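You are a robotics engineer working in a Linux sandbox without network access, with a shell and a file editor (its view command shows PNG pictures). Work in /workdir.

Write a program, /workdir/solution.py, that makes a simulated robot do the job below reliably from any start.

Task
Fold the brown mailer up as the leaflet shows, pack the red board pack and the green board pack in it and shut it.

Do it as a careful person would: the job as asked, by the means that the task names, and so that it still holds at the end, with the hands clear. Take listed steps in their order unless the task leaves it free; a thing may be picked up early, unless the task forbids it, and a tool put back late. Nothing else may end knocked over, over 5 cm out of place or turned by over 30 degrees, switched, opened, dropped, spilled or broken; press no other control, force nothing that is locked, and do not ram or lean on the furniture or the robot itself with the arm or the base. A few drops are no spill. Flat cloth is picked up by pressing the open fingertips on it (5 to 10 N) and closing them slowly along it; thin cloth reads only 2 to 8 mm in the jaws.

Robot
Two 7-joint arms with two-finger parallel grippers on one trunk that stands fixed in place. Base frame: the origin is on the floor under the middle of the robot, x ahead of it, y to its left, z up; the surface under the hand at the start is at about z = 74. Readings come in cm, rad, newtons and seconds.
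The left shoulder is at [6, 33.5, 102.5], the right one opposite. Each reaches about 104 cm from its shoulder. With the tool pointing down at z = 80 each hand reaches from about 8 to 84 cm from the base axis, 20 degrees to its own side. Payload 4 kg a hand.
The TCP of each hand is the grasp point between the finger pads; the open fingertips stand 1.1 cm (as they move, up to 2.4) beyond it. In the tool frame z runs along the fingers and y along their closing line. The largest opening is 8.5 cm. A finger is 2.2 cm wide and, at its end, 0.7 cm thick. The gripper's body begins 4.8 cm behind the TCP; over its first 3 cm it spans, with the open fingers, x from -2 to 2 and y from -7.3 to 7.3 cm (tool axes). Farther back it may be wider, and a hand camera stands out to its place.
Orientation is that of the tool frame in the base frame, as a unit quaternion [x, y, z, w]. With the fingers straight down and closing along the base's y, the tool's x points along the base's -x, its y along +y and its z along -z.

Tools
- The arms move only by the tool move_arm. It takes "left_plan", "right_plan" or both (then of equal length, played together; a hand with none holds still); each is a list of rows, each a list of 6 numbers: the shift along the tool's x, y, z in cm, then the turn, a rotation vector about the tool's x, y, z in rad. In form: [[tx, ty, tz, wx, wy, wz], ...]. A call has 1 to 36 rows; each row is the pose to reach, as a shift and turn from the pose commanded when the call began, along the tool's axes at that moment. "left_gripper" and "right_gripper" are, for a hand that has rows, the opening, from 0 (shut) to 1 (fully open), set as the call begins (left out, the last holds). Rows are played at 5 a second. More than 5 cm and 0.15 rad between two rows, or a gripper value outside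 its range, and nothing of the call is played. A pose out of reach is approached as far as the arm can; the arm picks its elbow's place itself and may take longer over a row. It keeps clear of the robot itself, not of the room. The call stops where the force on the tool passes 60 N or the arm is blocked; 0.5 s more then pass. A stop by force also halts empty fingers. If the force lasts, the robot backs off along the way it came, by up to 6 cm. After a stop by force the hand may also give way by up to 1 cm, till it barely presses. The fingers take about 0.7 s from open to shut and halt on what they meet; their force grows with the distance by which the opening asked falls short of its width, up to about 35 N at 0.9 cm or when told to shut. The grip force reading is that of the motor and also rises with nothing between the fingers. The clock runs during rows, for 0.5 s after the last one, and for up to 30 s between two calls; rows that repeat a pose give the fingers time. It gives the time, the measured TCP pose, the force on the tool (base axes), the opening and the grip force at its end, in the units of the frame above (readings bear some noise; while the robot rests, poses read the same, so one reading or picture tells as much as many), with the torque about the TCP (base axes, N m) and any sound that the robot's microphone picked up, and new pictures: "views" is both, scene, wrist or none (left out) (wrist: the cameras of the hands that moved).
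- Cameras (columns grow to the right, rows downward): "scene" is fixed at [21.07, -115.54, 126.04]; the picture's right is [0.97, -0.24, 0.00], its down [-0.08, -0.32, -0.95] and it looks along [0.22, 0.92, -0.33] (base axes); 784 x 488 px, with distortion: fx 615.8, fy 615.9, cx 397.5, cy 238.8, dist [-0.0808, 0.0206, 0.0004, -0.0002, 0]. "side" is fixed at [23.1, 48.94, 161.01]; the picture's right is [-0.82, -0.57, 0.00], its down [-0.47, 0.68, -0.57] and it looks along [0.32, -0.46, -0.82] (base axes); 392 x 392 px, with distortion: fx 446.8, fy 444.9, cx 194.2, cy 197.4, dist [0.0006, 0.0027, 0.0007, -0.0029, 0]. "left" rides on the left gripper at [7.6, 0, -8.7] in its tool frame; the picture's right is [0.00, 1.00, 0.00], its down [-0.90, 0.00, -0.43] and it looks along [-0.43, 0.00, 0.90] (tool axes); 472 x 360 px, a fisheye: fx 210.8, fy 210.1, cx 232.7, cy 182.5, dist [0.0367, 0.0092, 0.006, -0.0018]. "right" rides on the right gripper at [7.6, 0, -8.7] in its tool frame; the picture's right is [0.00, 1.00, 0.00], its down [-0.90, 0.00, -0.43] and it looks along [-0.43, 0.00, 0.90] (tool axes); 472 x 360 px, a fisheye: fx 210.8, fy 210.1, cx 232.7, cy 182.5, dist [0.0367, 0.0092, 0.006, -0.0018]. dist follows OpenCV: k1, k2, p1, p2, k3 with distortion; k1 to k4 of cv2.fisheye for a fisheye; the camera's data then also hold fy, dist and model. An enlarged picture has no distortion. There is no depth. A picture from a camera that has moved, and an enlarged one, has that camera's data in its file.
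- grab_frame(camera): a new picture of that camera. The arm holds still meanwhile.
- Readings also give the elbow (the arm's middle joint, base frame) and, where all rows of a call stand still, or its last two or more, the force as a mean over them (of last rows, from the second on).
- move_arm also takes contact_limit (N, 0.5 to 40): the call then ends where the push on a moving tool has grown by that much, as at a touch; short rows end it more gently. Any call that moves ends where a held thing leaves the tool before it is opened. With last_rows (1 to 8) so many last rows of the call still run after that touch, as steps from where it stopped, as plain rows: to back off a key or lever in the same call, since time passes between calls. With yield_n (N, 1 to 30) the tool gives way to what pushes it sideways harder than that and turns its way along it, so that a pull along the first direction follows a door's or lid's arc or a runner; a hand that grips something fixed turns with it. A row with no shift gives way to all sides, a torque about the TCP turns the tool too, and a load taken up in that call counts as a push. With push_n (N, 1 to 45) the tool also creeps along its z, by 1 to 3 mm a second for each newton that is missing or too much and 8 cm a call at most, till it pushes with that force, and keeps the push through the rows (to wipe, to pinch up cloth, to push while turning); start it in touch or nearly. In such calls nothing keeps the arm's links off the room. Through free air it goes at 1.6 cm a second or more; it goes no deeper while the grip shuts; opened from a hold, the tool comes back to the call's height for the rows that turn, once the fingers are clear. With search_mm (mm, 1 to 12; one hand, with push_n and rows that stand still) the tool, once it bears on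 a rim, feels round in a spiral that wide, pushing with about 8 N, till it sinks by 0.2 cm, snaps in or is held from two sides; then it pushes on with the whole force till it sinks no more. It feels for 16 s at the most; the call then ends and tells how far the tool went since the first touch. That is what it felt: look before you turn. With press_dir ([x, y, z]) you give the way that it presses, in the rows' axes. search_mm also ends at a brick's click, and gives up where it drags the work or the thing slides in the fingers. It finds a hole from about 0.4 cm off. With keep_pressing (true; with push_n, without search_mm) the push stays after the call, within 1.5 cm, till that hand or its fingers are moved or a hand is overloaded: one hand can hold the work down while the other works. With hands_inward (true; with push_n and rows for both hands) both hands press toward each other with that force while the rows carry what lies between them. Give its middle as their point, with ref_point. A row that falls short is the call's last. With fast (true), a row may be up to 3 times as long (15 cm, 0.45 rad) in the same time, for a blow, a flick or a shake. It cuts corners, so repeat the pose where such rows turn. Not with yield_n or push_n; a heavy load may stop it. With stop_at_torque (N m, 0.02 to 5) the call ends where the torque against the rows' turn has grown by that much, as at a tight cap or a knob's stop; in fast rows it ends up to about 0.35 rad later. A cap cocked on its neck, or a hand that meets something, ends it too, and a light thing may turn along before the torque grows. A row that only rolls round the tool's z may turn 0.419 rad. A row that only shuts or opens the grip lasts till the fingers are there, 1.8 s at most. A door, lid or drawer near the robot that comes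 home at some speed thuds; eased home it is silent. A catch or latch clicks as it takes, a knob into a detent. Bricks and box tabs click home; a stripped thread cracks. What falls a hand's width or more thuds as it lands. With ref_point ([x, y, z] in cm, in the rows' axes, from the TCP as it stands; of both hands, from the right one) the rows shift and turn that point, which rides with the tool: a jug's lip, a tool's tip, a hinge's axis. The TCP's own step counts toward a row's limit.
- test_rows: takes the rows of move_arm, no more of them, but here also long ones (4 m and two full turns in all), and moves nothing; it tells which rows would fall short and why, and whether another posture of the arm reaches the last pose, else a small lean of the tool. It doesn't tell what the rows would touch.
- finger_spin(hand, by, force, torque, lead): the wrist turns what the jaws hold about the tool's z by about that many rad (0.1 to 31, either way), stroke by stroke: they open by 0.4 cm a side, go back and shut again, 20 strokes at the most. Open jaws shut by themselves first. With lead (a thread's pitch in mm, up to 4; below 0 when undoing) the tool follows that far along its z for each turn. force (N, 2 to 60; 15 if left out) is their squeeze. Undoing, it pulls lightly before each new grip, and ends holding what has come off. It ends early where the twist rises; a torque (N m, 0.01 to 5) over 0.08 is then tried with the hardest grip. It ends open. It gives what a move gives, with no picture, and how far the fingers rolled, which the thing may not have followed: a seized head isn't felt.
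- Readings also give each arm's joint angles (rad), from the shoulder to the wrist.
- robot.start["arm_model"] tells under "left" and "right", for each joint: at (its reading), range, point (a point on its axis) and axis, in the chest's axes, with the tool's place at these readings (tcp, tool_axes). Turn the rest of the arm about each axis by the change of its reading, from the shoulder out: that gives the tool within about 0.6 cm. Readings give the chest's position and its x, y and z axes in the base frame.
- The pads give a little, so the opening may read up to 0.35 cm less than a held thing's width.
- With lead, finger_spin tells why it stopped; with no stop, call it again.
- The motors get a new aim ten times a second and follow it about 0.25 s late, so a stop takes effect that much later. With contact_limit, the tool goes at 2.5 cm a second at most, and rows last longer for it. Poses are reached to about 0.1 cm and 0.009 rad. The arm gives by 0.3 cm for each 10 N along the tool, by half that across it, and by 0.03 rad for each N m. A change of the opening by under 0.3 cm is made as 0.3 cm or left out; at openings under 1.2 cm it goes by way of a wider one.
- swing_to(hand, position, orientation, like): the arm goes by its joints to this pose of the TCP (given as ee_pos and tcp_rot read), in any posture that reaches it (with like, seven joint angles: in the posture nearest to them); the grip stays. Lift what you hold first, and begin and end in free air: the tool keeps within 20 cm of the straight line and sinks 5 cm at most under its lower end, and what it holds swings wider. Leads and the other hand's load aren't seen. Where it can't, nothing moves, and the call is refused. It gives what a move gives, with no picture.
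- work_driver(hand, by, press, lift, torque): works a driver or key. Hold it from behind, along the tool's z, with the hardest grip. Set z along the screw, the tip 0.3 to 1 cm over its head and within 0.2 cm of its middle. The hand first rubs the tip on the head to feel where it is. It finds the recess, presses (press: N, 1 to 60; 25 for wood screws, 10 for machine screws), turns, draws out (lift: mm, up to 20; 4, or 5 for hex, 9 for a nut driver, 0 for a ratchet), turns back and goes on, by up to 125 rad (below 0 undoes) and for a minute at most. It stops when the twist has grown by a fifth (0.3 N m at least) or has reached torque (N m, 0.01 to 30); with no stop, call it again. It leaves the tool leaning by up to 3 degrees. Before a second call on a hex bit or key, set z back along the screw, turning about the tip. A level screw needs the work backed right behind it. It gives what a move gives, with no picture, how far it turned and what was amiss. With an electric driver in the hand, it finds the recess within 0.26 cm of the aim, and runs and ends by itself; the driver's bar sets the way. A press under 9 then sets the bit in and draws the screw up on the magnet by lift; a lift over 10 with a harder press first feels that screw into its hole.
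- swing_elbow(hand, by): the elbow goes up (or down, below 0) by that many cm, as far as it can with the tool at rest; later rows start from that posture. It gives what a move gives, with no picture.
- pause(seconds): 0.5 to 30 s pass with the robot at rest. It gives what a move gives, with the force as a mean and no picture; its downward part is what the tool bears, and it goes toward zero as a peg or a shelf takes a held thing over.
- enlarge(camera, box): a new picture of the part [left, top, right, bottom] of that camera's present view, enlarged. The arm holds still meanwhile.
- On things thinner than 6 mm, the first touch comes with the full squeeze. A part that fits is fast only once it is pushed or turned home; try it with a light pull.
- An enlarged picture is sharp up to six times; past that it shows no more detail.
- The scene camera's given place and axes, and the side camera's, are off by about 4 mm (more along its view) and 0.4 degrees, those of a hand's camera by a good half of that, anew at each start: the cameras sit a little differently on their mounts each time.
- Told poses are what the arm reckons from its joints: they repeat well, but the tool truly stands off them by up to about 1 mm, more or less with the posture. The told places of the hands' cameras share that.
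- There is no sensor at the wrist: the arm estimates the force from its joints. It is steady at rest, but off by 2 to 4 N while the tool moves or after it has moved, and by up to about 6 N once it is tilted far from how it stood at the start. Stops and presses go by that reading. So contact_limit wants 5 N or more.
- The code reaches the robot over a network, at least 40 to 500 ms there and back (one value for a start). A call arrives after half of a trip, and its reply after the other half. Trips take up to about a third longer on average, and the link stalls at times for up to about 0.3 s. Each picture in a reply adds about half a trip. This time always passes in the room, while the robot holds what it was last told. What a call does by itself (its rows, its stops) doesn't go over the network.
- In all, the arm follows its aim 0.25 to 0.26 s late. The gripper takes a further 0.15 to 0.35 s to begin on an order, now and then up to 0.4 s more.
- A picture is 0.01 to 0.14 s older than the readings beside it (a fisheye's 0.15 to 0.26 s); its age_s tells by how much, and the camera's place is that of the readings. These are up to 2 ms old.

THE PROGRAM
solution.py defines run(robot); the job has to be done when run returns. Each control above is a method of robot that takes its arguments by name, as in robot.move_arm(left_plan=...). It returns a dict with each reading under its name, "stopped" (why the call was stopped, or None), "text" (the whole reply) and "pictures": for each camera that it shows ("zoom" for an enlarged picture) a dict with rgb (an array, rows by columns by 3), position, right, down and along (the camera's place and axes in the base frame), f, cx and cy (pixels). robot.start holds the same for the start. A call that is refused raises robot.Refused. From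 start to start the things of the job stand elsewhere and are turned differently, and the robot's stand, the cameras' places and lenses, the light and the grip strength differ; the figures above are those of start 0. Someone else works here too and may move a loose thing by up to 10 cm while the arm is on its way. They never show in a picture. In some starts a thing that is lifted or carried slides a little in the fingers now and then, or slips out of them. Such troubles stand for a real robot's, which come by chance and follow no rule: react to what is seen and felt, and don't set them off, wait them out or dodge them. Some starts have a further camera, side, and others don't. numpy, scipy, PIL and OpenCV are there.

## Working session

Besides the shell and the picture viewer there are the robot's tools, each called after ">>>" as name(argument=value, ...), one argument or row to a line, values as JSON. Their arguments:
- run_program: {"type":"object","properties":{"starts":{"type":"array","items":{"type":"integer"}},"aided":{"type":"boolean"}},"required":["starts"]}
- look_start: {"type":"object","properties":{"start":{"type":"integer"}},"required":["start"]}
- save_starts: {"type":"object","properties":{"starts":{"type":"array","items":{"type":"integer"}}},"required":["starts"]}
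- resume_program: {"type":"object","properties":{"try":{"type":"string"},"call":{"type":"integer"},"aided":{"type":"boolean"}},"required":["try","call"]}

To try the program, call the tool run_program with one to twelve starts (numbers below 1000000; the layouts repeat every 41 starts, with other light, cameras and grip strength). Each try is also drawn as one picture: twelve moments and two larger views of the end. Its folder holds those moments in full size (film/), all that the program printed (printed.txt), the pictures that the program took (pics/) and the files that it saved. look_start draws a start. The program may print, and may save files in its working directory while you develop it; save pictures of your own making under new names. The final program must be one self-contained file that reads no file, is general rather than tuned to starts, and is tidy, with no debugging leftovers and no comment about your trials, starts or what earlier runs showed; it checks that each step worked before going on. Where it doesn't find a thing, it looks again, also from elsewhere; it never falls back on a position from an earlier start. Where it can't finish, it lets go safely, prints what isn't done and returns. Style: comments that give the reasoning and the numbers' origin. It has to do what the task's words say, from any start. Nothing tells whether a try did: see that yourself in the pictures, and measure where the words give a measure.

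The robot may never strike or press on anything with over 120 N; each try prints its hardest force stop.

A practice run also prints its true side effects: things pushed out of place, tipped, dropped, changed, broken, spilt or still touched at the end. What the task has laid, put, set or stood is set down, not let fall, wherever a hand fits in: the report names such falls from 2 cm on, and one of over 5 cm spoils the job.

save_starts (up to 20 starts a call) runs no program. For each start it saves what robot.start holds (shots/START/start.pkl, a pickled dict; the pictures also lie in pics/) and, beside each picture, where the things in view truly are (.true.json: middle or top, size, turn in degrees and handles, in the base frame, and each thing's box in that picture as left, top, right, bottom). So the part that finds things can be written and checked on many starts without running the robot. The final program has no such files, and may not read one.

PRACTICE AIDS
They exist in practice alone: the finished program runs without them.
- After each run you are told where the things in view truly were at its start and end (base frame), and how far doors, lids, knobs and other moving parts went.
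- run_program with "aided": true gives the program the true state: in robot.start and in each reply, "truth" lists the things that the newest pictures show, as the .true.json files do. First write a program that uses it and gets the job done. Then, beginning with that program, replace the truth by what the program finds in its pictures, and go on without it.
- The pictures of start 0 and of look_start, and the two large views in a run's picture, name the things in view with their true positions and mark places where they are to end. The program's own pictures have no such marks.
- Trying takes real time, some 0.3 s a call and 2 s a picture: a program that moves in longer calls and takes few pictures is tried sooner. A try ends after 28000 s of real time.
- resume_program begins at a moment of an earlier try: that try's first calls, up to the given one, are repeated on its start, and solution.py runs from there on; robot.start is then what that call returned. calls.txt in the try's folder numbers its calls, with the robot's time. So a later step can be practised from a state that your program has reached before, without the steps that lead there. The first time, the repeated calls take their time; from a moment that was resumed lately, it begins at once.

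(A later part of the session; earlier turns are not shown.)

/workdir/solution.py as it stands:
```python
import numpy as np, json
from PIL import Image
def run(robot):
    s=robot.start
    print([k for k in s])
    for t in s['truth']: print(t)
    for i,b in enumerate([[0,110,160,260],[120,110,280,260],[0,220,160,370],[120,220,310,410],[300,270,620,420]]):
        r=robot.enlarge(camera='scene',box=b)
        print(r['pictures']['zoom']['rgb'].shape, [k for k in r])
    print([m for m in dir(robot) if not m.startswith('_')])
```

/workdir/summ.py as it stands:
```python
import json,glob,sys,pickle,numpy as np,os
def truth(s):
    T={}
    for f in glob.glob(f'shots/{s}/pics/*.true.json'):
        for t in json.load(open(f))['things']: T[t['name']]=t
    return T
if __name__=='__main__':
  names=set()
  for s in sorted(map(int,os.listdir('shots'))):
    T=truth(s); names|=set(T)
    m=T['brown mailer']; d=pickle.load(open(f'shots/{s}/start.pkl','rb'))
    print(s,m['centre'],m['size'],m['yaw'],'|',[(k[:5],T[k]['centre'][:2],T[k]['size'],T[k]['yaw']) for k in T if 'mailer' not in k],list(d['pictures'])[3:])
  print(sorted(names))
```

>>> run_program(
  starts=[1],
  aided=true,
)

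```text
start 1: the program ran to its end; ended at 3 s after 5 calls; force stops 0; side effects: none; picture: runs/002_start1/film.png
truly, at the start (base frame, cm): brown mailer middle [64.9, -6.5, 74.1], turned 79.0 degrees; red board pack middle [77.1, 14.2, 75.0], turned -142.0 degrees; brown mailer inside top [64.5, -6.4, 74.2], turned 79.0 degrees; green board pack middle [62.4, -39.3, 75.0], turned 122.0 degrees; brown mailer right lid wing middle [51.0, 6.2, 74.1], turned to 0.0 degrees (shut 90.0, open 0.0); brown mailer right back ear middle [59.4, 5.8, 74.1], turned to 0.0 degrees (shut 90.0, open 0.0); brown mailer right inner wall middle [68.1, 9.5, 74.1], turned to 0.0 degrees (shut 90.0, open 0.0); brown mailer right wall top middle [67.6, 7.0, 74.1], turned to 0.0 degrees (shut 90.0, open 0.0); brown mailer right outer wall middle [67.0, 4.5, 74.1], turned to -0.0 degrees (shut 90.0, open 0.0); brown mailer lid middle [49.4, -3.4, 74.1], turned to -0.0 degrees (shut 90.0, open 0.0); brown mailer tuck flap middle [42.0, -1.9, 74.1], turned to -0.0 degrees (shut 90.0, open 0.0); brown mailer back wall middle [57.0, -4.9, 74.1], turned to -0.0 degrees (shut 90.0, open 0.0); brown mailer left back ear middle [55.0, -15.8, 74.1], turned to 0.0 degrees (shut 90.0, open 0.0); brown mailer left lid wing middle [47.2, -12.9, 74.1], turned to 0.0 degrees (shut 90.0, open 0.0); brown mailer left inner wall middle [61.7, -22.5, 74.1], turned to 0.0 degrees (shut 90.0, open 0.0); brown mailer left wall top middle [62.1, -20.0, 74.1], turned to 0.0 degrees (shut 90.0, open 0.0)
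truly, at the end (base frame, cm): brown mailer middle [64.9, -6.5, 74.1], turned 79.0 degrees; red board pack middle [77.1, 14.2, 75.0], turned -142.0 degrees; brown mailer inside top [64.5, -6.4, 74.2], turned 79.0 degrees; green board pack middle [62.4, -39.3, 75.0], turned 122.0 degrees; brown mailer right lid wing middle [51.0, 6.2, 74.1], turned to 0.0 degrees (shut 90.0, open 0.0); brown mailer right back ear middle [59.4, 5.8, 74.1], turned to 0.0 degrees (shut 90.0, open 0.0); brown mailer right inner wall middle [68.1, 9.5, 74.1], turned to 0.0 degrees (shut 90.0, open 0.0); brown mailer right wall top middle [67.6, 7.0, 74.1], turned to 0.0 degrees (shut 90.0, open 0.0); brown mailer right outer wall middle [67.0, 4.5, 74.1], turned to -0.0 degrees (shut 90.0, open 0.0); brown mailer lid middle [49.4, -3.4, 74.1], turned to -0.0 degrees (shut 90.0, open 0.0); brown mailer tuck flap middle [42.0, -1.9, 74.1], turned to -0.0 degrees (shut 90.0, open 0.0); brown mailer back wall middle [57.0, -4.9, 74.1], turned to -0.0 degrees (shut 90.0, open 0.0); brown mailer left back ear middle [55.0, -15.8, 74.1], turned to 0.0 degrees (shut 90.0, open 0.0); brown mailer left lid wing middle [47.2, -12.9, 74.1], turned to 0.0 degrees (shut 90.0, open 0.0); brown mailer left inner wall middle [61.7, -22.5, 74.1], turned to 0.0 degrees (shut 90.0, open 0.0); brown mailer left wall top middle [62.1, -20.0, 74.1], turned to 0.0 degrees (shut 90.0, open 0.0)
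truly, parts that move: brown mailer right lid wing turns from 90 (shut) to 0 (open) degrees: 0 at the start, 0 to 0 on the way, 0 at the end; brown mailer right back ear turns from 90 (shut) to 0 (open) degrees: 0 at the start, 0 to 0 on the way, 0 at the end; brown mailer right inner wall turns from 90 (shut) to 0 (open) degrees: 0 at the start, 0 to 0 on the way, 0 at the end; brown mailer right wall top turns from 90 (shut) to 0 (open) degrees: 0 at the start, 0 to 0 on the way, 0 at the end; brown mailer right outer wall turns from 90 (shut) to 0 (open) degrees: -0 at the start, -0 to -0 on the way, -0 at the end; brown mailer lid turns from 90 (shut) to 0 (open) degrees: -0 at the start, -0 to -0 on the way, -0 at the end; brown mailer tuck flap turns from 90 (shut) to 0 (open) degrees: -0 at the start, -0 to -0 on the way, -0 at the end; brown mailer back wall turns from 90 (shut) to 0 (open) degrees: -0 at the start, -0 to -0 on the way, -0 at the end
wn mailer right inner wall', 'centre': [68.1, 9.5, 74.1], 'handles': [[68.4, 11.0, 74.1]], 'moves': 'turns', 'axis': [0.98, -0.2, 0.0], 'pivot': [67.6, 7.2, 74.1], 'now': 0.0, 'shut_open': [90.0, 0.0]}
{'name': 'brown mailer right wall top', 'centre': [67.6, 7.0, 74.1], 'moves': 'turns', 'axis': [0.98, -0.2, 0.0], 'pivot': [67.5, 6.8, 74.1], 'now': 0.0, 'shut_open': [90.0, 0.0]}
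{'name': 'brown mailer right outer wall', 'centre': [67.0, 4.5, 74.1], 'moves': 'turns', 'axis': [0.98, -0.2, 0.0], 'pivot': [66.6, 2.1, 74.1], 'now': -0.0, 'shut_open': [90.0, 0.0]}
{'name': 'brown mailer lid', 'centre': [49.4, -3.4, 74.1], 'moves': 'turns', 'axis': [0.2, 0.98, 0.0], 'pivot': [54.8, -4.5, 74.1], 'now': -0.0, 'shut_open': [90.0, 0.0]}
{'name': 'brown mailer tuck flap', 'centre': [42.0, -1.9, 74.1], 'handles': [[40.8, -1.7, 74.1]], 'moves': 'turns', 'axis': [0.2, 0.98, 0.0], 'pivot': [44.0, -2.3, 74.1], 'now': -0.0, 'shut_open': [90.0, 0.0]}
{'name': 'brown mailer back wall', 'centre': [57.0, -4.9, 74.1], 'moves': 'turns', 'axis': [0.2, 0.98, 0.0], 'pivot': [59.4, -5.4, 74.1], 'now': -0.0, 'shut_open': [90.0, 0.0]}
{'name': 'brown mailer left back ear', 'centre': [55.0, -15.8, 74.1], 'handles': [[55.0, -17.8, 74.1]], 'moves': 'turns', 'axis': [-0.98, 0.2, 0.0], 'pivot': [55.3, -13.4, 74.1], 'now': 0.0, 'shut_open': [90.0, 0.0]}
{'name': 'brown mailer left lid wing', 'centre': [47.2, -12.9, 74.1], 'handles': [[45.7, -14.0, 74.1]], 'moves': 'turns', 'axis': [-0.98, 0.2, 0.0], 'pivot': [47.9, -11.3, 74.1], 'now': 0.0, 'shut_open': [90.0, 0.0]}
{'name': 'brown mailer left inner wall', 'centre': [61.7, -22.5, 74.1], 'handles': [[61.4, -24.0, 74.1]], 'moves': 'turns', 'axis': [-0.98, 0.2, 0.0], 'pivot': [62.1, -20.2, 74.1], 'now': 0.0, 'shut_open': [90.0, 0.0]}
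{'name': 'brown mailer left wall top', 'centre': [62.1, -20.0, 74.1], 'moves': 'turns', 'axis': [-0.98, 0.2, 0.0], 'pivot': [62.2, -19.8, 74.1], 'now': 0.0, 'shut_open': [90.0, 0.0]}
(488, 784, 3) ['stopped', 'text', '3.15 times; it has an f, cx and cy of its own', 'truth', 'pictures']
(488, 784, 3) ['stopped', 'text', '3.20 times; it has an f, cx and cy of its own', 'truth', 'pictures']
(488, 784, 3) ['stopped', 'text', '3.15 times; it has an f, cx and cy of its own', 'truth', 'pictures']
(488, 784, 3) ['stopped', 'text', '2.52 times; it has an f, cx and cy of its own', 'truth', 'pictures']
(488, 784, 3) ['stopped', 'text', '2.41 times; it has an f, cx and cy of its own', 'truth', 'pictures']
['Refused', 'start']
```

```bash
cd /workdir; ls -R runs/002_start1 | head -50; cat runs/002_start1/calls.txt; python3 -c "
from PIL import Image
import glob
f=sorted(glob.glob('runs/002_start1/pics/*zoom*.png'))
W=Image.new('RGB',(784*2,488*2))
for i in range(4): W.paste(Image.open(f[i]),((i%2)*784,(i//2)*488))
W.save('pics/ov.png')"
```

```text
runs/002_start1:
calls.txt
film
film.png
pics
printed.txt
solution.py

runs/002_start1/film:
00_0s.png
01_0s.png
02_0s.png
03_0s.png
04_0s.png
05_0s.png
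06_3s.png
07_3s.png
08_3s.png
09_3s.png
10_3s.png
11_3s.png

runs/002_start1/pics:
000_left.json
000_left.png
000_right.json
000_right.png
000_scene.json
000_scene.png
000_side.json
000_side.png
001_zoom.json
001_zoom.png
002_zoom.json
002_zoom.png
003_zoom.json
003_zoom.png
004_zoom.json
004_zoom.png
005_zoom.json
005_zoom.png
1 0.2 s enlarge
2 0.8 s enlarge
3 1.3 s enlarge
4 1.8 s enlarge
5 2.3 s enlarge
```

View /workdir/pics/ov.png

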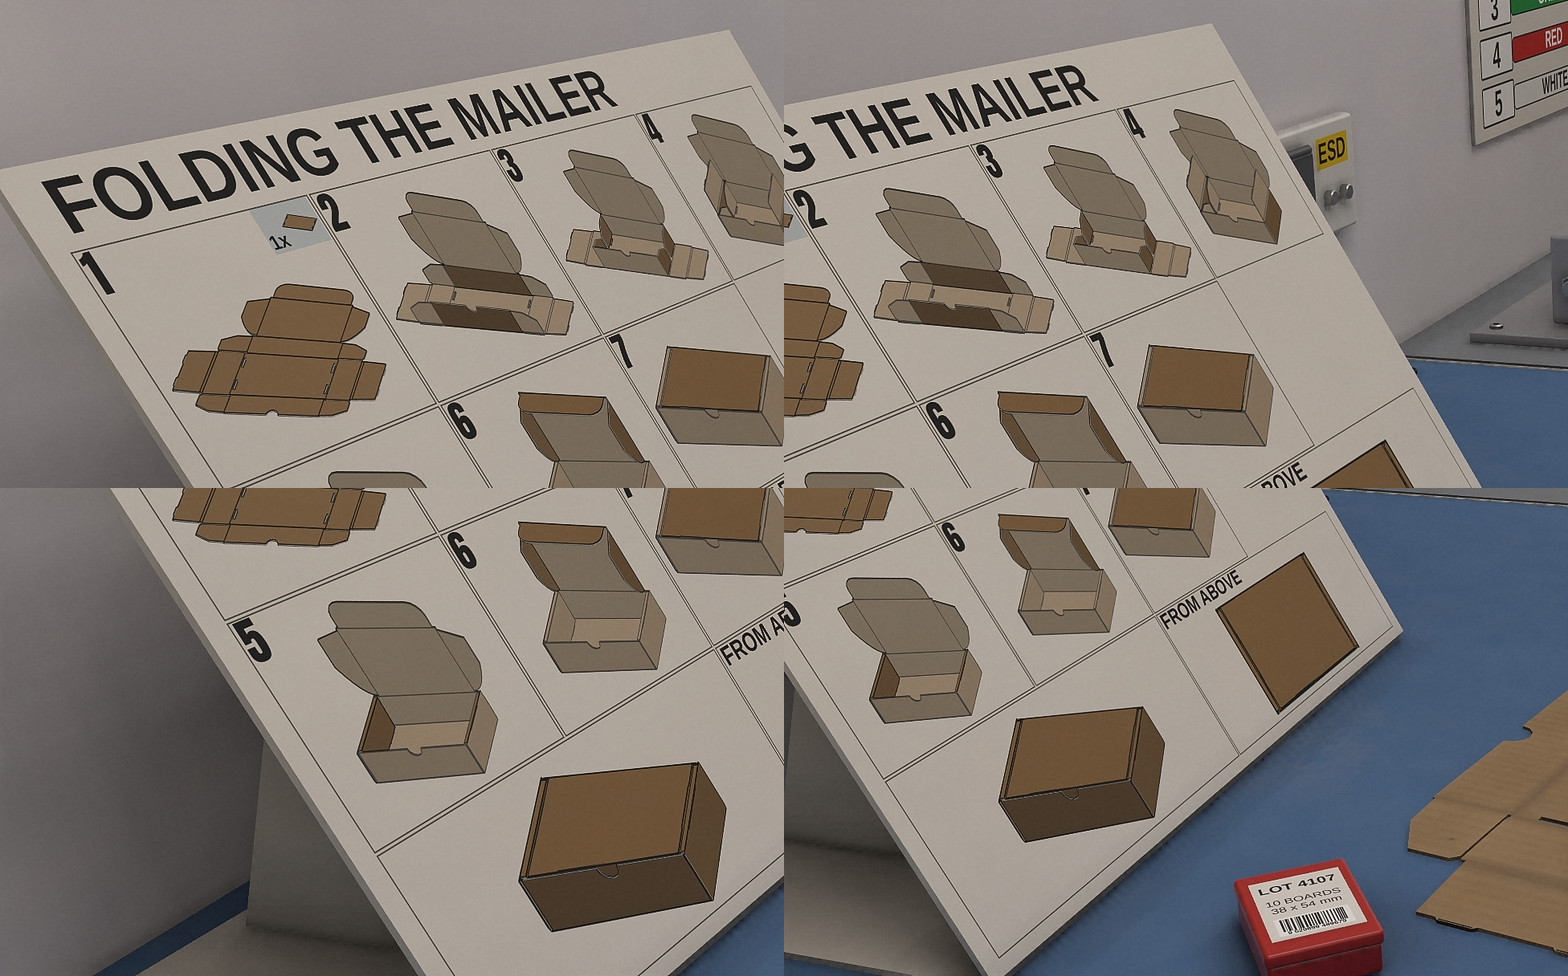

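```bash
cd /workdir; python3 -c "import mujoco; print(mujoco.__version__)"; python3 - <<'E'
import numpy as np,os
from summ import truth
from collections import defaultdict
A=defaultdict(list)
for s in range(20):
    T=truth(s); m=T['brown mailer']; c=np.array(m['centre'][:2])
    # refine yaw from inner walls
    if 'brown mailer right inner wall' not in T or 'brown mailer left inner wall' not in T: continue
    a=np.array(T['brown mailer right inner wall']['centre'][:2]);b=np.array(T['brown mailer left inner wall']['centre'][:2])
    u=(a-b)/np.linalg.norm(a-b); v=np.array([-u[1],u[0]])
    for k,t in T.items():
        if k.startswith('brown mailer '):
            for f in ('centre','pivot','top'):
                if f in t: p=np.array(t[f][:2])-c; A[k[13:],f].append([p@u,p@v])
            if 'handles' in t: p=np.array(t['handles'][0][:2])-c; A[k[13:],'h'].append([p@u,p@v])
for k in sorted(A): print(k,np.mean(A[k],0).round(2),np.std(A[k],0).round(2),len(A[k]))
E
```

```text
3.10.0
('back wall', 'centre') [-0.01  8.  ] [0.05 0.04] 4
('back wall', 'pivot') [0.   5.65] [0.03 0.03] 4
('front wall', 'centre') [-0.01 -7.89] [0.03 0.03] 6
('front wall', 'pivot') [ 0.01 -5.58] [0.03 0.04] 6
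('inside', 'top') [0.02 0.4 ] [0.05 0.05] 7
('left back ear', 'centre') [-10.99   7.83] [0.05 0.05] 6
('left back ear', 'h') [-12.99   7.45] [0.05 0.05] 6
('left back ear', 'pivot') [-8.58  8.03] [0.06 0.03] 6
('left front ear', 'centre') [-10.98  -7.78] [0.03 0.02] 6
('left front ear', 'h') [-12.97  -7.38] [0.04 0.05] 6
('left front ear', 'pivot') [-8.58 -8.  ] [0.03 0.04] 6
('left inner wall', 'centre') [-1.632e+01  1.000e-02] [0.03 0.04] 7
('left inner wall', 'h') [-17.84   0.02] [0.04 0.05] 7
('left inner wall', 'pivot') [-14.01   0.05] [0.03 0.03] 7
('left lid wing', 'centre') [-9.71 16.08] [0.06 0.06] 3
('left lid wing', 'h') [-11.08  17.34] [0.04 0.06] 3
('left lid wing', 'pivot') [-8.02 15.72] [0.05 0.04] 3
('left outer wall', 'centre') [-1.119e+01  1.000e-02] [0.04 0.05] 6
('left outer wall', 'pivot') [-8.84  0.02] [0.05 0.05] 6
('left wall top', 'centre') [-13.77   0.03] [0.04 0.06] 7
('left wall top', 'pivot') [-13.52   0.03] [0.04 0.04] 7
('lid', 'centre') [ 0.   15.81] [0. 0.] 1
('lid', 'pivot') [-0.02 10.3 ] [0. 0.] 1
('right back ear', 'centre') [11.02  7.82] [0.05 0.05] 6
('right back ear', 'h') [12.99  7.43] [0.04 0.04] 6
('right back ear', 'pivot') [8.61 8.  ] [0.03 0.05] 6
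('right front ear', 'centre') [11.03 -7.78] [0.05 0.04] 5
('right front ear', 'h') [13.02 -7.37] [0.02 0.03] 5
('right front ear', 'pivot') [ 8.59 -8.01] [0.03 0.04] 5
('right inner wall', 'centre') [1.634e+01 1.000e-02] [0.03 0.04] 7
('right inner wall', 'h') [ 1.786e+01 -1.000e-02] [0.04 0.04] 7
('right inner wall', 'pivot') [1.401e+01 1.000e-02] [0.04 0.04] 7
('right lid wing', 'centre') [ 9.73 16.07] [0.03 0.03] 4
('right lid wing', 'h') [11.13 17.31] [0.08 0.02] 4
('right lid wing', 'pivot') [ 7.99 15.75] [0.07 0.03] 4
('right outer wall', 'centre') [1.121e+01 1.000e-02] [0.05 0.06] 7
('right outer wall', 'pivot') [8.84 0.01] [0.03 0.05] 7
('right wall top', 'centre') [ 1.379e+01 -1.000e-02] [0.03 0.02] 7
('right wall top', 'pivot') [13.55  0.  ] [0.05 0.04] 7
('tuck flap', 'centre') [2.000e-02 2.336e+01] [0. 0.] 1
('tuck flap', 'h') [-2.000e-02  2.457e+01] [0. 0.] 1
('tuck flap', 'pivot') [2.000e-02 2.132e+01] [0. 0.] 1
```

```bash
cd /workdir; mkdir -p src; cat > src/base.py <<'E'
import numpy as np
import cv2
from scipy.spatial.transform import Rotation as Rot

HANDS = ('left', 'right')
FULL_OPEN = 8.5


def unit(v):
    v = np.asarray(v, float)
    return v / np.linalg.norm(v)


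def turn(axis, deg):
    return Rot.from_rotvec(unit(axis) * np.radians(deg)).as_matrix()


def tool_axes(along, camera_side):
    """Tool orientation with the fingers along one vector and the camera toward another."""
    z = unit(along)
    x = np.asarray(camera_side, float)
    x = unit(x - z * (x @ z))
    return np.column_stack([x, np.cross(z, x), z])


def project(cam, pts):
    """Pixels (n, 2) of base-frame points, and which of them lie in the picture."""
    d = np.asarray(pts, float) - np.asarray(cam['position'])
    x, y, z = d @ np.asarray(cam['right']), d @ np.asarray(cam['down']), d @ np.asarray(cam['along'])
    k = cam.get('dist')
    if cam.get('model') == 'fisheye' and k is not None:
        r = np.hypot(x, y) + 1e-9
        t = np.arctan2(r, z)
        s = t * (1 + k[0] * t**2 + k[1] * t**4 + k[2] * t**6 + k[3] * t**8) / r
        a, b, ok = x * s, y * s, t < 1.05
    else:
        ok = z > 1
        a, b = x / np.maximum(z, 1), y / np.maximum(z, 1)
        r2 = a * a + b * b
        if k is not None and len(k) == 5:
            ok = ok & (r2 < 1.0)
            g = 1 + k[0] * r2 + k[1] * r2**2 + k[4] * r2**3
            a, b = (a * g + 2 * k[2] * a * b + k[3] * (r2 + 2 * a * a),
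                    b * g + k[2] * (r2 + 2 * b * b) + 2 * k[3] * a * b)
    px = np.stack([cam['cx'] + cam['f'] * a, cam['cy'] + cam.get('fy', cam['f']) * b], -1)
    h, w = cam['rgb'].shape[:2]
    return px, ok & (px[..., 0] > 0) & (px[..., 0] < w - 1) & (px[..., 1] > 0) & (px[..., 1] < h - 1)


class Arms:
    def __init__(self, robot):
        self.robot = robot
        self.last = robot.start
        self.pose = {}
        self.sync()

    def measured(self, hand):
        return (np.array(self.last[hand + '_ee_pos'], float),
                Rot.from_quat(self.last[hand + '_tcp_rot']).as_matrix())

    def force(self, hand):
        return np.array(self.last[hand + '_wrist_force'], float)

    def sync(self, hands=HANDS):
        for hand in hands:
            self.pose[hand] = self.measured(hand)

    def move(self, paths, step=3.0, swing=0.13, grip=None, hold=0, **options):
        """Takes the hands through lists of poses (of equal length), in step."""
        rows = {h: [] for h in paths}
        now = {h: self.pose[h] for h in paths}
        for i in range(len(next(iter(paths.values())))):
            legs = {h: (np.asarray(paths[h][i][0], float) - now[h][0],
                        Rot.from_matrix(now[h][1].T @ paths[h][i][1]).as_rotvec()) for h in paths}
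            n = max(1, int(np.ceil(max(max(np.linalg.norm(d) / step, np.linalg.norm(w) / swing)
                                       for d, w in legs.values()))))
            for h, (d, w) in legs.items():
                rows[h] += [(now[h][0] + d * k / n, now[h][1] @ Rot.from_rotvec(w * k / n).as_matrix())
                            for k in range(1, n + 1)]
                now[h] = rows[h][-1]
        for h in rows:
            rows[h] += [rows[h][-1]] * hold
        total, i = len(next(iter(rows.values()))), 0
        while i < total:
            n = min(36, total - i)
            plans = {}
            for h in rows:
                p0, r0 = self.pose[h]
                plans[h] = [list(r0.T @ (p - p0)) + list(Rot.from_matrix(r0.T @ r).as_rotvec())
                            for p, r in rows[h][i:i + n]]
                far = [k for k, row in enumerate(plans[h]) if np.linalg.norm(row[3:]) > 1.6]
                n = min([n] + far)
            args = {h + '_plan': [[float(x) for x in row] for row in plans[h][:n]] for h in plans}
            if grip and i == 0:
                args.update({h + '_gripper': float(np.clip(g / FULL_OPEN, 0, 1)) for h, g in grip.items()})
            self.last = self.robot.move_arm(**args, **options)
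            if self.last['stopped']:
                self.sync(rows)
                return self.last['stopped']
            i += n
            for h in rows:
                self.pose[h] = rows[h][i - 1]
        return None
E
cat > src/exp.py <<'E'
def run(robot):
    A=Arms(robot)
    D=tool_axes([0,0,-1],[-1,0,0])
    A.move({'left':[([45,35,104],D)],'right':[([50,-22,104],D)]})
    print(A.last['text']); print('truth' in A.last, len(A.last.get('truth',[])))
    Rv=tool_axes([-0.43,0,-0.9],[-1,0,0])
    cam=np.array([55,-5,115.])
    A.move({'right':[(cam-Rv@[7.6,0,-8.7],Rv)]},views='wrist',hold=2)
    print(A.last['text'])
    for b in ([110,80,360,280],[120,85,245,185],[225,85,350,185],[120,170,245,270],[225,170,350,270]):
        robot.enlarge(camera='right',box=b)
    Rv=tool_axes([0,0,-1],[-1,0,0])
    A.move({'right':[([45,-40,95],tool_axes([0,0,-1],[0.22,0.92,0]))]},views='scene',hold=2)
    c=A.last['pictures']['scene']
    px,_=project(c,np.array([[45,-40,101]]));x,y=px[0]
    b=[int(x-130),int(y-81),int(x+130),int(y+81)]
    robot.enlarge(camera='scene',box=b)
    A.move({'right':[A.pose['right']]},grip={'right':0},hold=5)
    print(A.last['text'])
    robot.enlarge(camera='scene',box=b)
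    A.move({'right':[([45,-40,95],tool_axes([0,0,-1],[-0.95,0.3,0]))]},hold=2)
    robot.enlarge(camera='scene',box=b)
E
cat src/base.py src/exp.py > solution.py
```

```text
(no output)
```

>>> run_program(
  starts=[0],
  aided=true,
)

```text
start 0: the program ran to its end; ended at 22 s after 14 calls; force stops 0; side effects: none; picture: runs/003_start0/film.png
truly, at the start (base frame, cm): brown mailer middle [47.8, -4.2, 74.1], turned -96.0 degrees; red board pack middle [43.7, 27.6, 75.0], turned 54.0 degrees; brown mailer inside top [48.2, -4.2, 74.2], turned -96.0 degrees; green board pack middle [41.0, -28.1, 75.0], turned -8.0 degrees; brown mailer right inner wall middle [46.0, -20.4, 74.1], turned to 0.0 degrees (shut 90.0, open 0.0); brown mailer right wall top middle [46.3, -17.9, 74.1], turned to 0.0 degrees (shut 90.0, open 0.0); brown mailer right outer wall middle [46.6, -15.3, 74.1], turned to -0.0 degrees (shut 90.0, open 0.0); brown mailer right back ear middle [54.4, -16.0, 74.1], turned to 0.0 degrees (shut 90.0, open 0.0); brown mailer right front ear middle [38.9, -14.3, 74.1], turned to -0.0 degrees (shut 90.0, open 0.0); brown mailer right lid wing middle [62.7, -15.6, 74.1], turned to 0.0 degrees (shut 90.0, open 0.0); brown mailer back wall middle [55.7, -5.0, 74.1], turned to -0.0 degrees (shut 90.0, open 0.0); brown mailer left inner wall middle [49.6, 12.0, 74.1], turned to 0.0 degrees (shut 90.0, open 0.0); brown mailer left front ear middle [41.3, 7.6, 74.1], turned to -0.0 degrees (shut 90.0, open 0.0); brown mailer left wall top middle [49.3, 9.5, 74.1], turned to 0.0 degrees (shut 90.0, open 0.0); brown mailer left outer wall middle [49.0, 7.0, 74.1], turned to -0.0 degrees (shut 90.0, open 0.0); brown mailer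 front wall middle [40.0, -3.3, 74.1], turned to 0.0 degrees (shut 90.0, open 0.0)
truly, at the end (base frame, cm): brown mailer middle [47.8, -4.2, 74.1], turned -96.0 degrees; red board pack middle [43.7, 27.6, 75.0], turned 54.0 degrees; brown mailer inside top [48.2, -4.2, 74.2], turned -96.0 degrees; green board pack middle [41.0, -28.1, 75.0], turned -8.0 degrees; green hose plug middle [61.2, -56.6, 74.7], turned 0.0 degrees; brown mailer right inner wall middle [46.0, -20.4, 74.1], turned to 0.0 degrees (shut 90.0, open 0.0); red hose plug middle [65.4, -58.1, 74.7], turned 0.0 degrees; brown mailer right wall top middle [46.3, -17.9, 74.1], turned to 0.0 degrees (shut 90.0, open 0.0); yellow hose plug middle [69.6, -56.6, 74.7], turned 0.0 degrees; brown mailer right outer wall middle [46.6, -15.3, 74.1], turned to -0.0 degrees (shut 90.0, open 0.0); brown mailer right back ear middle [54.4, -16.0, 74.1], turned to 0.0 degrees (shut 90.0, open 0.0); brown mailer right front ear middle [38.9, -14.3, 74.1], turned to -0.0 degrees (shut 90.0, open 0.0); brown mailer left inner wall middle [49.6, 12.0, 74.1], turned to 0.0 degrees (shut 90.0, open 0.0); white hose plug middle [73.8, -58.1, 74.7], turned 0.0 degrees; brown mailer left wall top middle [49.3, 9.5, 74.1], turned to 0.0 degrees (shut 90.0, open 0.0); brown mailer right lid wing middle [62.7, -15.6, 74.1], turned to 0.0 degrees (shut 90.0, open 0.0)
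truly, parts that move: brown mailer right inner wall turns from 90 (shut) to 0 (open) degrees: 0 at the start, 0 to 0 on the way, 0 at the end; brown mailer right wall top turns from 90 (shut) to 0 (open) degrees: 0 at the start, 0 to 0 on the way, 0 at the end; brown mailer right outer wall turns from 90 (shut) to 0 (open) degrees: -0 at the start, -0 to -0 on the way, -0 at the end; brown mailer right back ear turns from 90 (shut) to 0 (open) degrees: 0 at the start, 0 to 0 on the way, 0 at the end; brown mailer right front ear turns from 90 (shut) to 0 (open) degrees: -0 at the start, -0 to -0 on the way, -0 at the end; brown mailer right lid wing turns from 90 (shut) to 0 (open) degrees: 0 at the start, 0 to 0 on the way, 0 at the end; brown mailer back wall turns from 90 (shut) to 0 (open) degrees: -0 at the start, -0 to -0 on the way, -0 at the end; brown mailer left inner wall turns from 90 (shut) to 0 (open) degrees: 0 at the start, 0 to 0 on the way, 0 at the end
ist_force: [0.8, -0.9, 0.1]
left_torque: [0.32, -0.12, -0.08]
left_opening: 8.5
left_gripper_force: 0.1
left_joint angles: [-0.49, 0.257, -0.557, 1.623, 0.136, 1.3, 3.053]
left_elbow: [14.91, 38.39, 143.28]
right_ee_pos: [49.97, -21.98, 104.01]
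right_tcp_rot: [-0.001, 1.0, 0.0, 0.001]
right_wrist_force: [-2.0, 0.2, -0.4]
right_torque: [-0.11, -0.26, -0.11]
right_opening: 8.5
right_gripper_force: 0.2
right_joint angles: [-0.368, 0.541, -1.023, 1.415, 0.459, 1.436, 2.492]
right_elbow: [25.48, -41.41, 138.79]
left joints allow a turn about the tool's z of: [0.0, -6.283]
right joints allow a turn about the tool's z of: [6.109, -1.047]
chest position: [-0.02, 0.02, 102.5]
chest axes: [[1.0, 0.0, 0.0], [0.0, 1.0, 0.0], [0.0, 0.0, 1.0]]
True 16
time_s: 5.0
left_ee_pos: [45.01, 34.97, 104.0]
left_tcp_rot: [-0.001, 1.0, 0.0, 0.0]
left_wrist_force: [0.7, 0.1, -0.7]
left_torque: [0.09, 0.04, 0.12]
left_opening: 8.5
left_gripper_force: 0.0
left_joint angles: [-0.487, 0.257, -0.557, 1.623, 0.14, 1.3, 3.049]
left_elbow: [14.91, 38.39, 143.28]
right_ee_pos: [55.99, -9.44, 103.93]
right_tcp_rot: [0.002, 0.987, -0.002, -0.163]
right_wrist_force: [-0.4, -0.8, 0.6]
right_torque: [0.05, -0.14, -0.09]
right_opening: 8.5
right_gripper_force: 0.0
right_joint angles: [0.25, 0.969, -0.616, 0.469, 0.328, 2.054, 2.557]
right_elbow: [39.6, -25.1, 126.61]
right hand out of reach, approached as far as the arm can: row 6 (row 6: joint 6 at its end (1 is at the shoulder); short by 2.2 cm and 0.052 rad)
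right joints allow a turn about the tool's z of: [5.76, -0.524]
chest position: [-0.02, 0.02, 102.5]
chest axes: [[1.0, 0.0, 0.0], [0.0, 1.0, 0.0], [0.0, 0.0, 1.0]]
time_s: 17.0
left_ee_pos: [45.03, 34.96, 104.0]
left_tcp_rot: [0.0, 1.0, 0.0, 0.0]
left_wrist_force: [1.0, 0.0, 0.0]
left_mean force: [0.97, -0.04, -0.05]
left_torque: [0.04, 0.01, -0.01]
left_opening: 8.5
left_gripper_force: 0.0
left_joint angles: [-0.487, 0.258, -0.557, 1.623, 0.14, 1.3, 3.049]
left_elbow: [14.89, 38.4, 143.29]
right_ee_pos: [43.95, -44.45, 93.55]
right_tcp_rot: [0.784, 0.618, 0.045, 0.036]
right_wrist_force: [-0.5, -0.4, 0.6]
right_mean force: [-0.55, -0.41, 0.57]
right_torque: [0.05, 0.19, 0.0]
right_opening: 0.0
right_gripper_force: 25.9
right_joint angles: [-0.527, 0.281, -0.255, 1.939, 0.052, 0.82, 1.587]
right_elbow: [15.69, -39.3, 143.01]
right joints allow a turn about the tool's z of: [5.934, -2.618]
chest position: [-0.02, 0.02, 102.5]
chest axes: [[1.0, 0.0, 0.0], [0.0, 1.0, 0.0], [0.0, 0.0, 1.0]]
```

```bash
cd /workdir; ls runs/003_start0/pics; cat > viz.py <<'E'
import json,glob,sys,numpy as np,cv2
from PIL import Image
sys.path.insert(0,'/workdir/src')
from base import *
def load(f):
    c=json.load(open(f[:-4]+'.json')); c['rgb']=np.array(Image.open(f).convert('RGB')); return c
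def rect(cam,c,yaw,ur,vr,res,z):
    u=np.arange(ur[0],ur[1],res); v=np.arange(vr[1],vr[0],-res)
    U,V=np.meshgrid(u,v); a=np.radians(yaw)
    P=np.stack([c[0]+U*np.cos(a)-V*np.sin(a),c[1]+U*np.sin(a)+V*np.cos(a),U*0+z],-1)
    px,ok=project(cam,P)
    im=cv2.remap(cam['rgb'],px[...,0].astype('f'),px[...,1].astype('f'),cv2.INTER_CUBIC); im[~ok]=0
    return im
def sheet(files,cols,w,out='/workdir/pics/ov.png'):
    ims=[Image.open(f).convert('RGB') if isinstance(f,str) else Image.fromarray(f) for f in files]
    h=max(int(w*i.size[1]/i.size[0]) for i in ims)
    W=Image.new('RGB',(w*cols,h*((len(ims)+cols-1)//cols)))
    from PIL import ImageDraw
    for i,im in enumerate(ims):
        im=im.resize((w,int(w*im.size[1]/im.size[0])),Image.LANCZOS)
        if isinstance(files[i],str): ImageDraw.Draw(im).text((3,3),files[i].split('/')[-1][:-4],fill=(255,255,0))
        W.paste(im,((i%cols)*w,(i//cols)*h))
    W.save(out)
E
python3 - <<'E'
from viz import *
f=sorted(glob.glob('runs/003_start0/pics/*zoom.png'))
c=load(f[0]); print({k:v for k,v in c.items() if k!='rgb'})
im=rect(c,[47.8,-4.2],-96.3,[-21,21],[-12,27],0.04,74.15)
for u in range(-20,21,5): cv2.line(im,(int((u+21)/.04),0),(int((u+21)/.04),12),(255,255,0)); cv2.putText(im,str(u),(int((u+21)/.04),25),0,.4,(255,255,0))
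for v in range(-10,27,5): cv2.line(im,(0,int((27-v)/.04)),(12,int((27-v)/.04)),(255,255,0)); cv2.putText(im,str(v),(14,int((27-v)/.04)),0,.4,(255,255,0))
Image.fromarray(im).save('pics/r.png')
sheet(f[-3:],2,784)
E
```

```text
000_left.json
000_left.png
000_right.json
000_right.png
000_scene.json
000_scene.png
000_side.json
000_side.png
002_right.json
002_right.png
003_zoom.json
003_zoom.png
005_zoom.json
005_zoom.png
006_zoom.json
006_zoom.png
007_zoom.json
007_zoom.png
008_zoom.json
008_zoom.png
009_scene.json
009_scene.png
010_scene.json
010_scene.png
011_zoom.json
011_zoom.png
013_zoom.json
013_zoom.png
016_zoom.json
016_zoom.png
{'position': [51.59, -9.37, 114.6], 'right': [0.0044, 1.0, -0.0054], 'down': [0.9931, -0.0037, 0.1176], 'along': [0.1176, -0.0059, -0.9931], 'f': 328.3, 'cx': 230.4, 'cy': 241.4, 'age_s': 0.237}
```

View /workdir/pics/r.png

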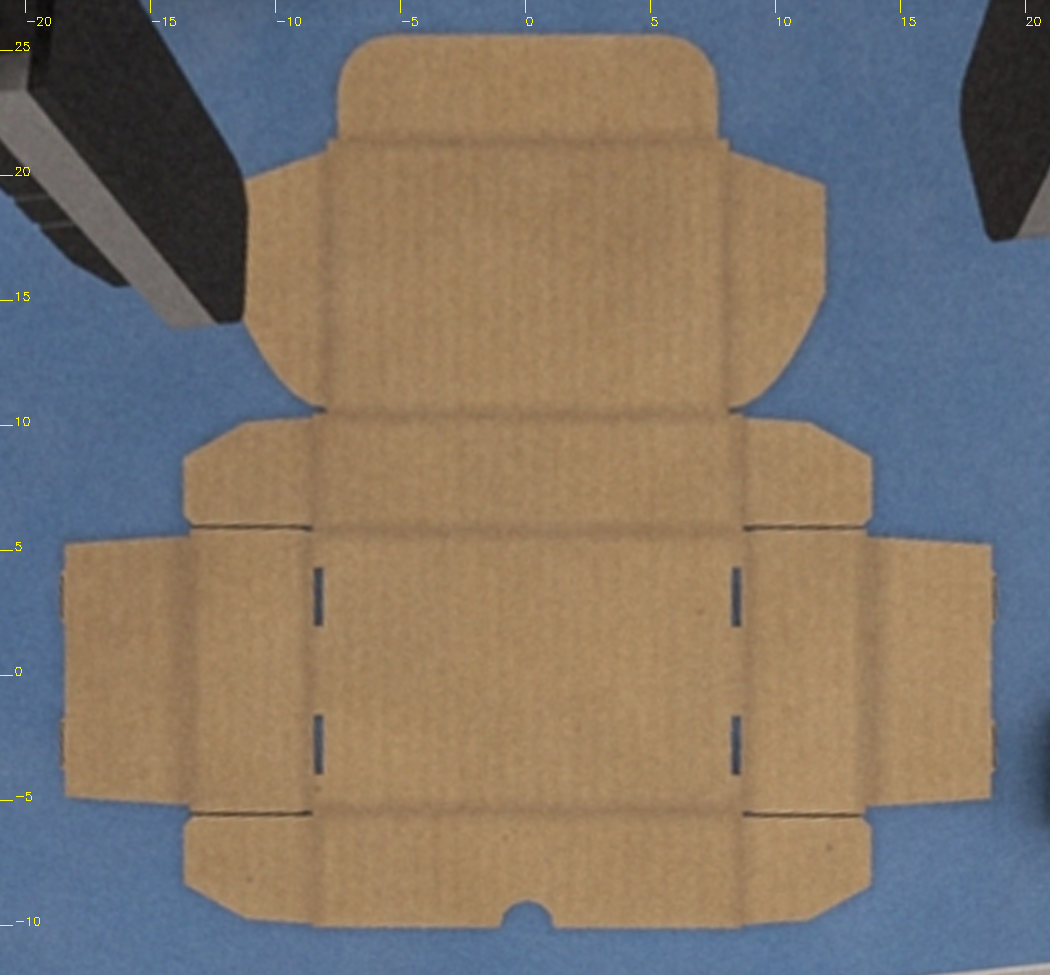

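View /workdir/pics/ov.png

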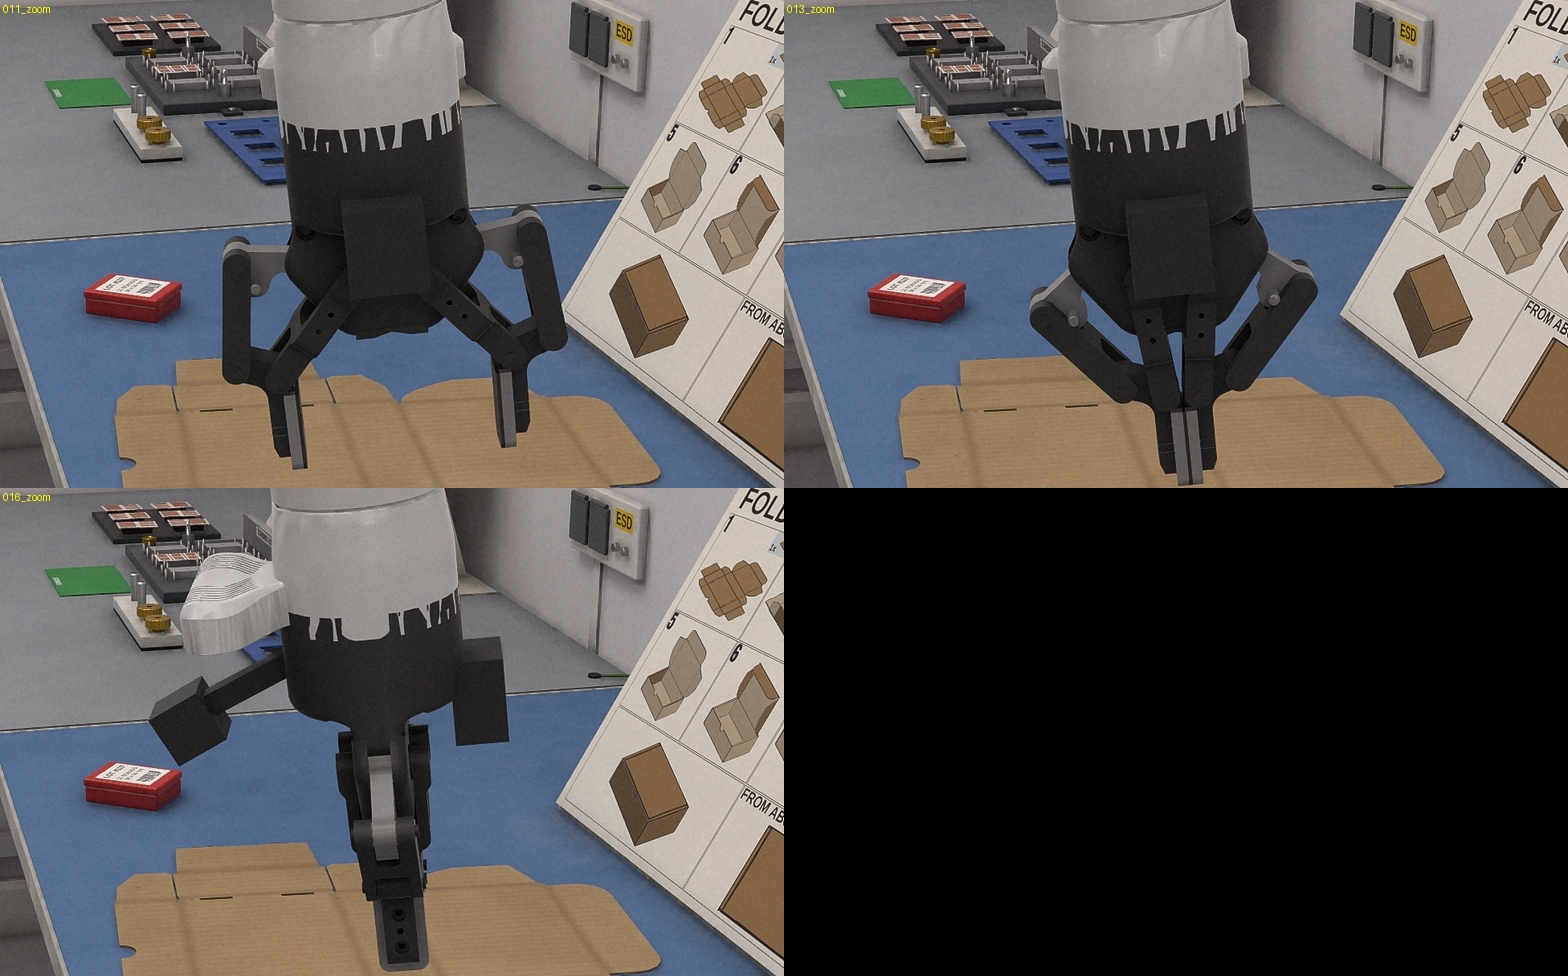

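```bash
cd /workdir; python3 - <<'E'
s=open('src/base.py').read()
s=s.replace("""            if self.last['stopped']:
                self.sync(rows)
                return self.last['stopped']
""","""            why = self.last['stopped'] or ('short' if 'as far as the arm can' in self.last['text'] else None)
            if why:
                self.sync(rows)
                return why
""")
s=s.replace('''def project(cam''','''def tip_length(opening):
    """How far the fingertips stand beyond the TCP: they swing on 5.75 cm links, 1.1 cm open, 2.4 cm shut."""
    return np.sqrt(5.75**2 - (opening / 2 - 0.55)**2) - 3.3


def project(cam''')
open('src/base.py','w').write(s)
E
cat > src/dev.py <<'E'

import json as _json
SHORT={'front wall':'F','back wall':'B','lid':'L','tuck flap':'T','left back ear':'lbe','left front ear':'lfe','right back ear':'rbe','right front ear':'rfe',
 'left outer wall':'lo','left wall top':'lt','left inner wall':'li','right outer wall':'ro','right wall top':'rt','right inner wall':'ri','left lid wing':'lw','right lid wing':'rw'}
class Dev:
    """Wraps the robot and logs each call."""
    def __init__(s,robot):
        s._r=robot; s.start=robot.start; s.Refused=robot.Refused; s.n=0; s.f=open('log.txt','w'); s.tag=''; s.truth={}
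        s.last=robot.start; s.note(robot.start,'start')
    def log(s,*a):
        print(*a,file=s.f); s.f.flush()
    def note(s,r,name):
        T={t['name']:t for t in r.get('truth',[])}; s.truth.update(T)
        line=f"{s.n} {name[:4]} {s.tag} "
        if 'left_ee_pos' in r:
            s.last=r
            for h in HANDS: line+=f"{h[0].upper()}{np.round(r[h+'_ee_pos'],1).tolist()} f{np.round(r[h+'_wrist_force']).astype(int).tolist()} o{r[h+'_opening']} "
            if 'brown mailer' in T: m=T['brown mailer']; line+=f"| {m['centre']} y{m['yaw']:.0f} t{m['tilt']} "
            line+=' '.join(f"{v}{T['brown mailer '+k]['now']:.0f}" for k,v in SHORT.items() if 'brown mailer '+k in T and abs(T['brown mailer '+k]['now'])>0.5)
            ex=[l for l in r['text'].split('\n') if not l.startswith(('time_s','left_','right_','chest','left joints allow','right joints allow'))]
            s.log(line.replace(', ',','),*ex)
        with open('truth.jsonl','a') as f: f.write(_json.dumps({'n':s.n,'tag':s.tag,'truth':r.get('truth',[]),'r':{k:v for k,v in r.items() if k.startswith(('left_','right_','time'))}})+'\n')
    def __getattr__(s,name):
        fn=getattr(s._r,name)
        def call(**kw):
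            r=fn(**kw); s.n+=1; s.note(r,name); return r
        return call
    def snap(s,P,cam='scene',half=16):
        c=s.cams[cam]; px,_=project(c,np.array([P],float)); x,y=px[0]
        w=c['f']*half/np.linalg.norm(np.array(P)-c['position']); H,W=c['rgb'].shape[:2]; h=w*H/W
        x=np.clip(x,w,W-w); y=np.clip(y,h,H-h)
        return s.enlarge(camera=cam,box=[int(x-w),int(y-h),int(x+w),int(y+h)])
    def getcams(s):
        s.cams={}
        for c in ('scene','side'):
            if c in s.start.get('pictures',{}): s.cams[c]=s.start['pictures'][c]
            else:
                try: s.cams[c]=s.grab_frame(camera=c)['pictures'][c]
                except s.Refused: pass
E
cat > src/exp.py <<'E'
class Frame:
    def __init__(s,c,yaw): s.o=np.array(c,float); s.R=turn([0,0,1],yaw)
    def pose(s,P,R,q): return (s.o+s.R@(np.array(P,float)-R@np.array(q,float)), s.R@R)
def run(robot):
    robot=Dev(robot); robot.getcams()
    A=Arms(robot); B=Frame([47.8,-4.2,74],-96.3)
    # left holds the base
    RL=tool_axes([0.45,-0.2,-1],[0,-1,0]); RL=tool_axes([0.45,-0.2,-1],[-0.3,1,0])
    q0=[0,0,2.42]
    l=A.pose['left']
    A.move({'left':[([48,15,100],turn([0,0,1],a)@l[1]) for a in (60,120,180)]},grip={'left':0})
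    A.move({'left':[B.pose([-6,2,8],RL,q0),B.pose([-6,2,1.5],RL,q0)]})
    robot.tag='hold'
    A.move({'left':[B.pose([-6,2,-.5],RL,q0)]},step=0.15,contact_limit=8)
    A.move({'left':[A.pose['left']]},hold=2)
    RR=tool_axes([0,0,-1],[0,-1,0])
    q=[-1.1,0,2.42]
    robot.tag='right'
    A.move({'right':[B.pose([4,-11,8],RR,q),B.pose([4,-11,1],RR,q)]},grip={'right':0})
    for z in (0.3,0.2,0.1,0,-0.1):
        A.move({'right':[B.pose([4,-11,z],RR,q)]},hold=2)
    for v in (-10.5,-10.3,-10.2,-10.1,-10.0):
        A.move({'right':[B.pose([4,v,0],RR,q)]},hold=2)
    robot.snap([42,-6,76])
    r=4.4
    for a in (3,6,10,15,20,30,45,60):
        A.move({'right':[B.pose([4,-5.6-r*np.cos(np.radians(a)),min(r*np.sin(np.radians(a)),1.5)],RR,q)]},hold=1,step=0.3)
    robot.snap([42,-6,76])
    robot.tag='release'
    A.move({'right':[B.pose([4,-11,1.5],RR,q)]},hold=3,step=0.5)
    robot.pause(seconds=3)
    robot.snap([42,-6,76])
E
cat > mk.sh <<'E'
cd /workdir; cat src/base.py src/dev.py src/exp.py > solution.py
E
sh mk.sh
```

```text
(no output)
```

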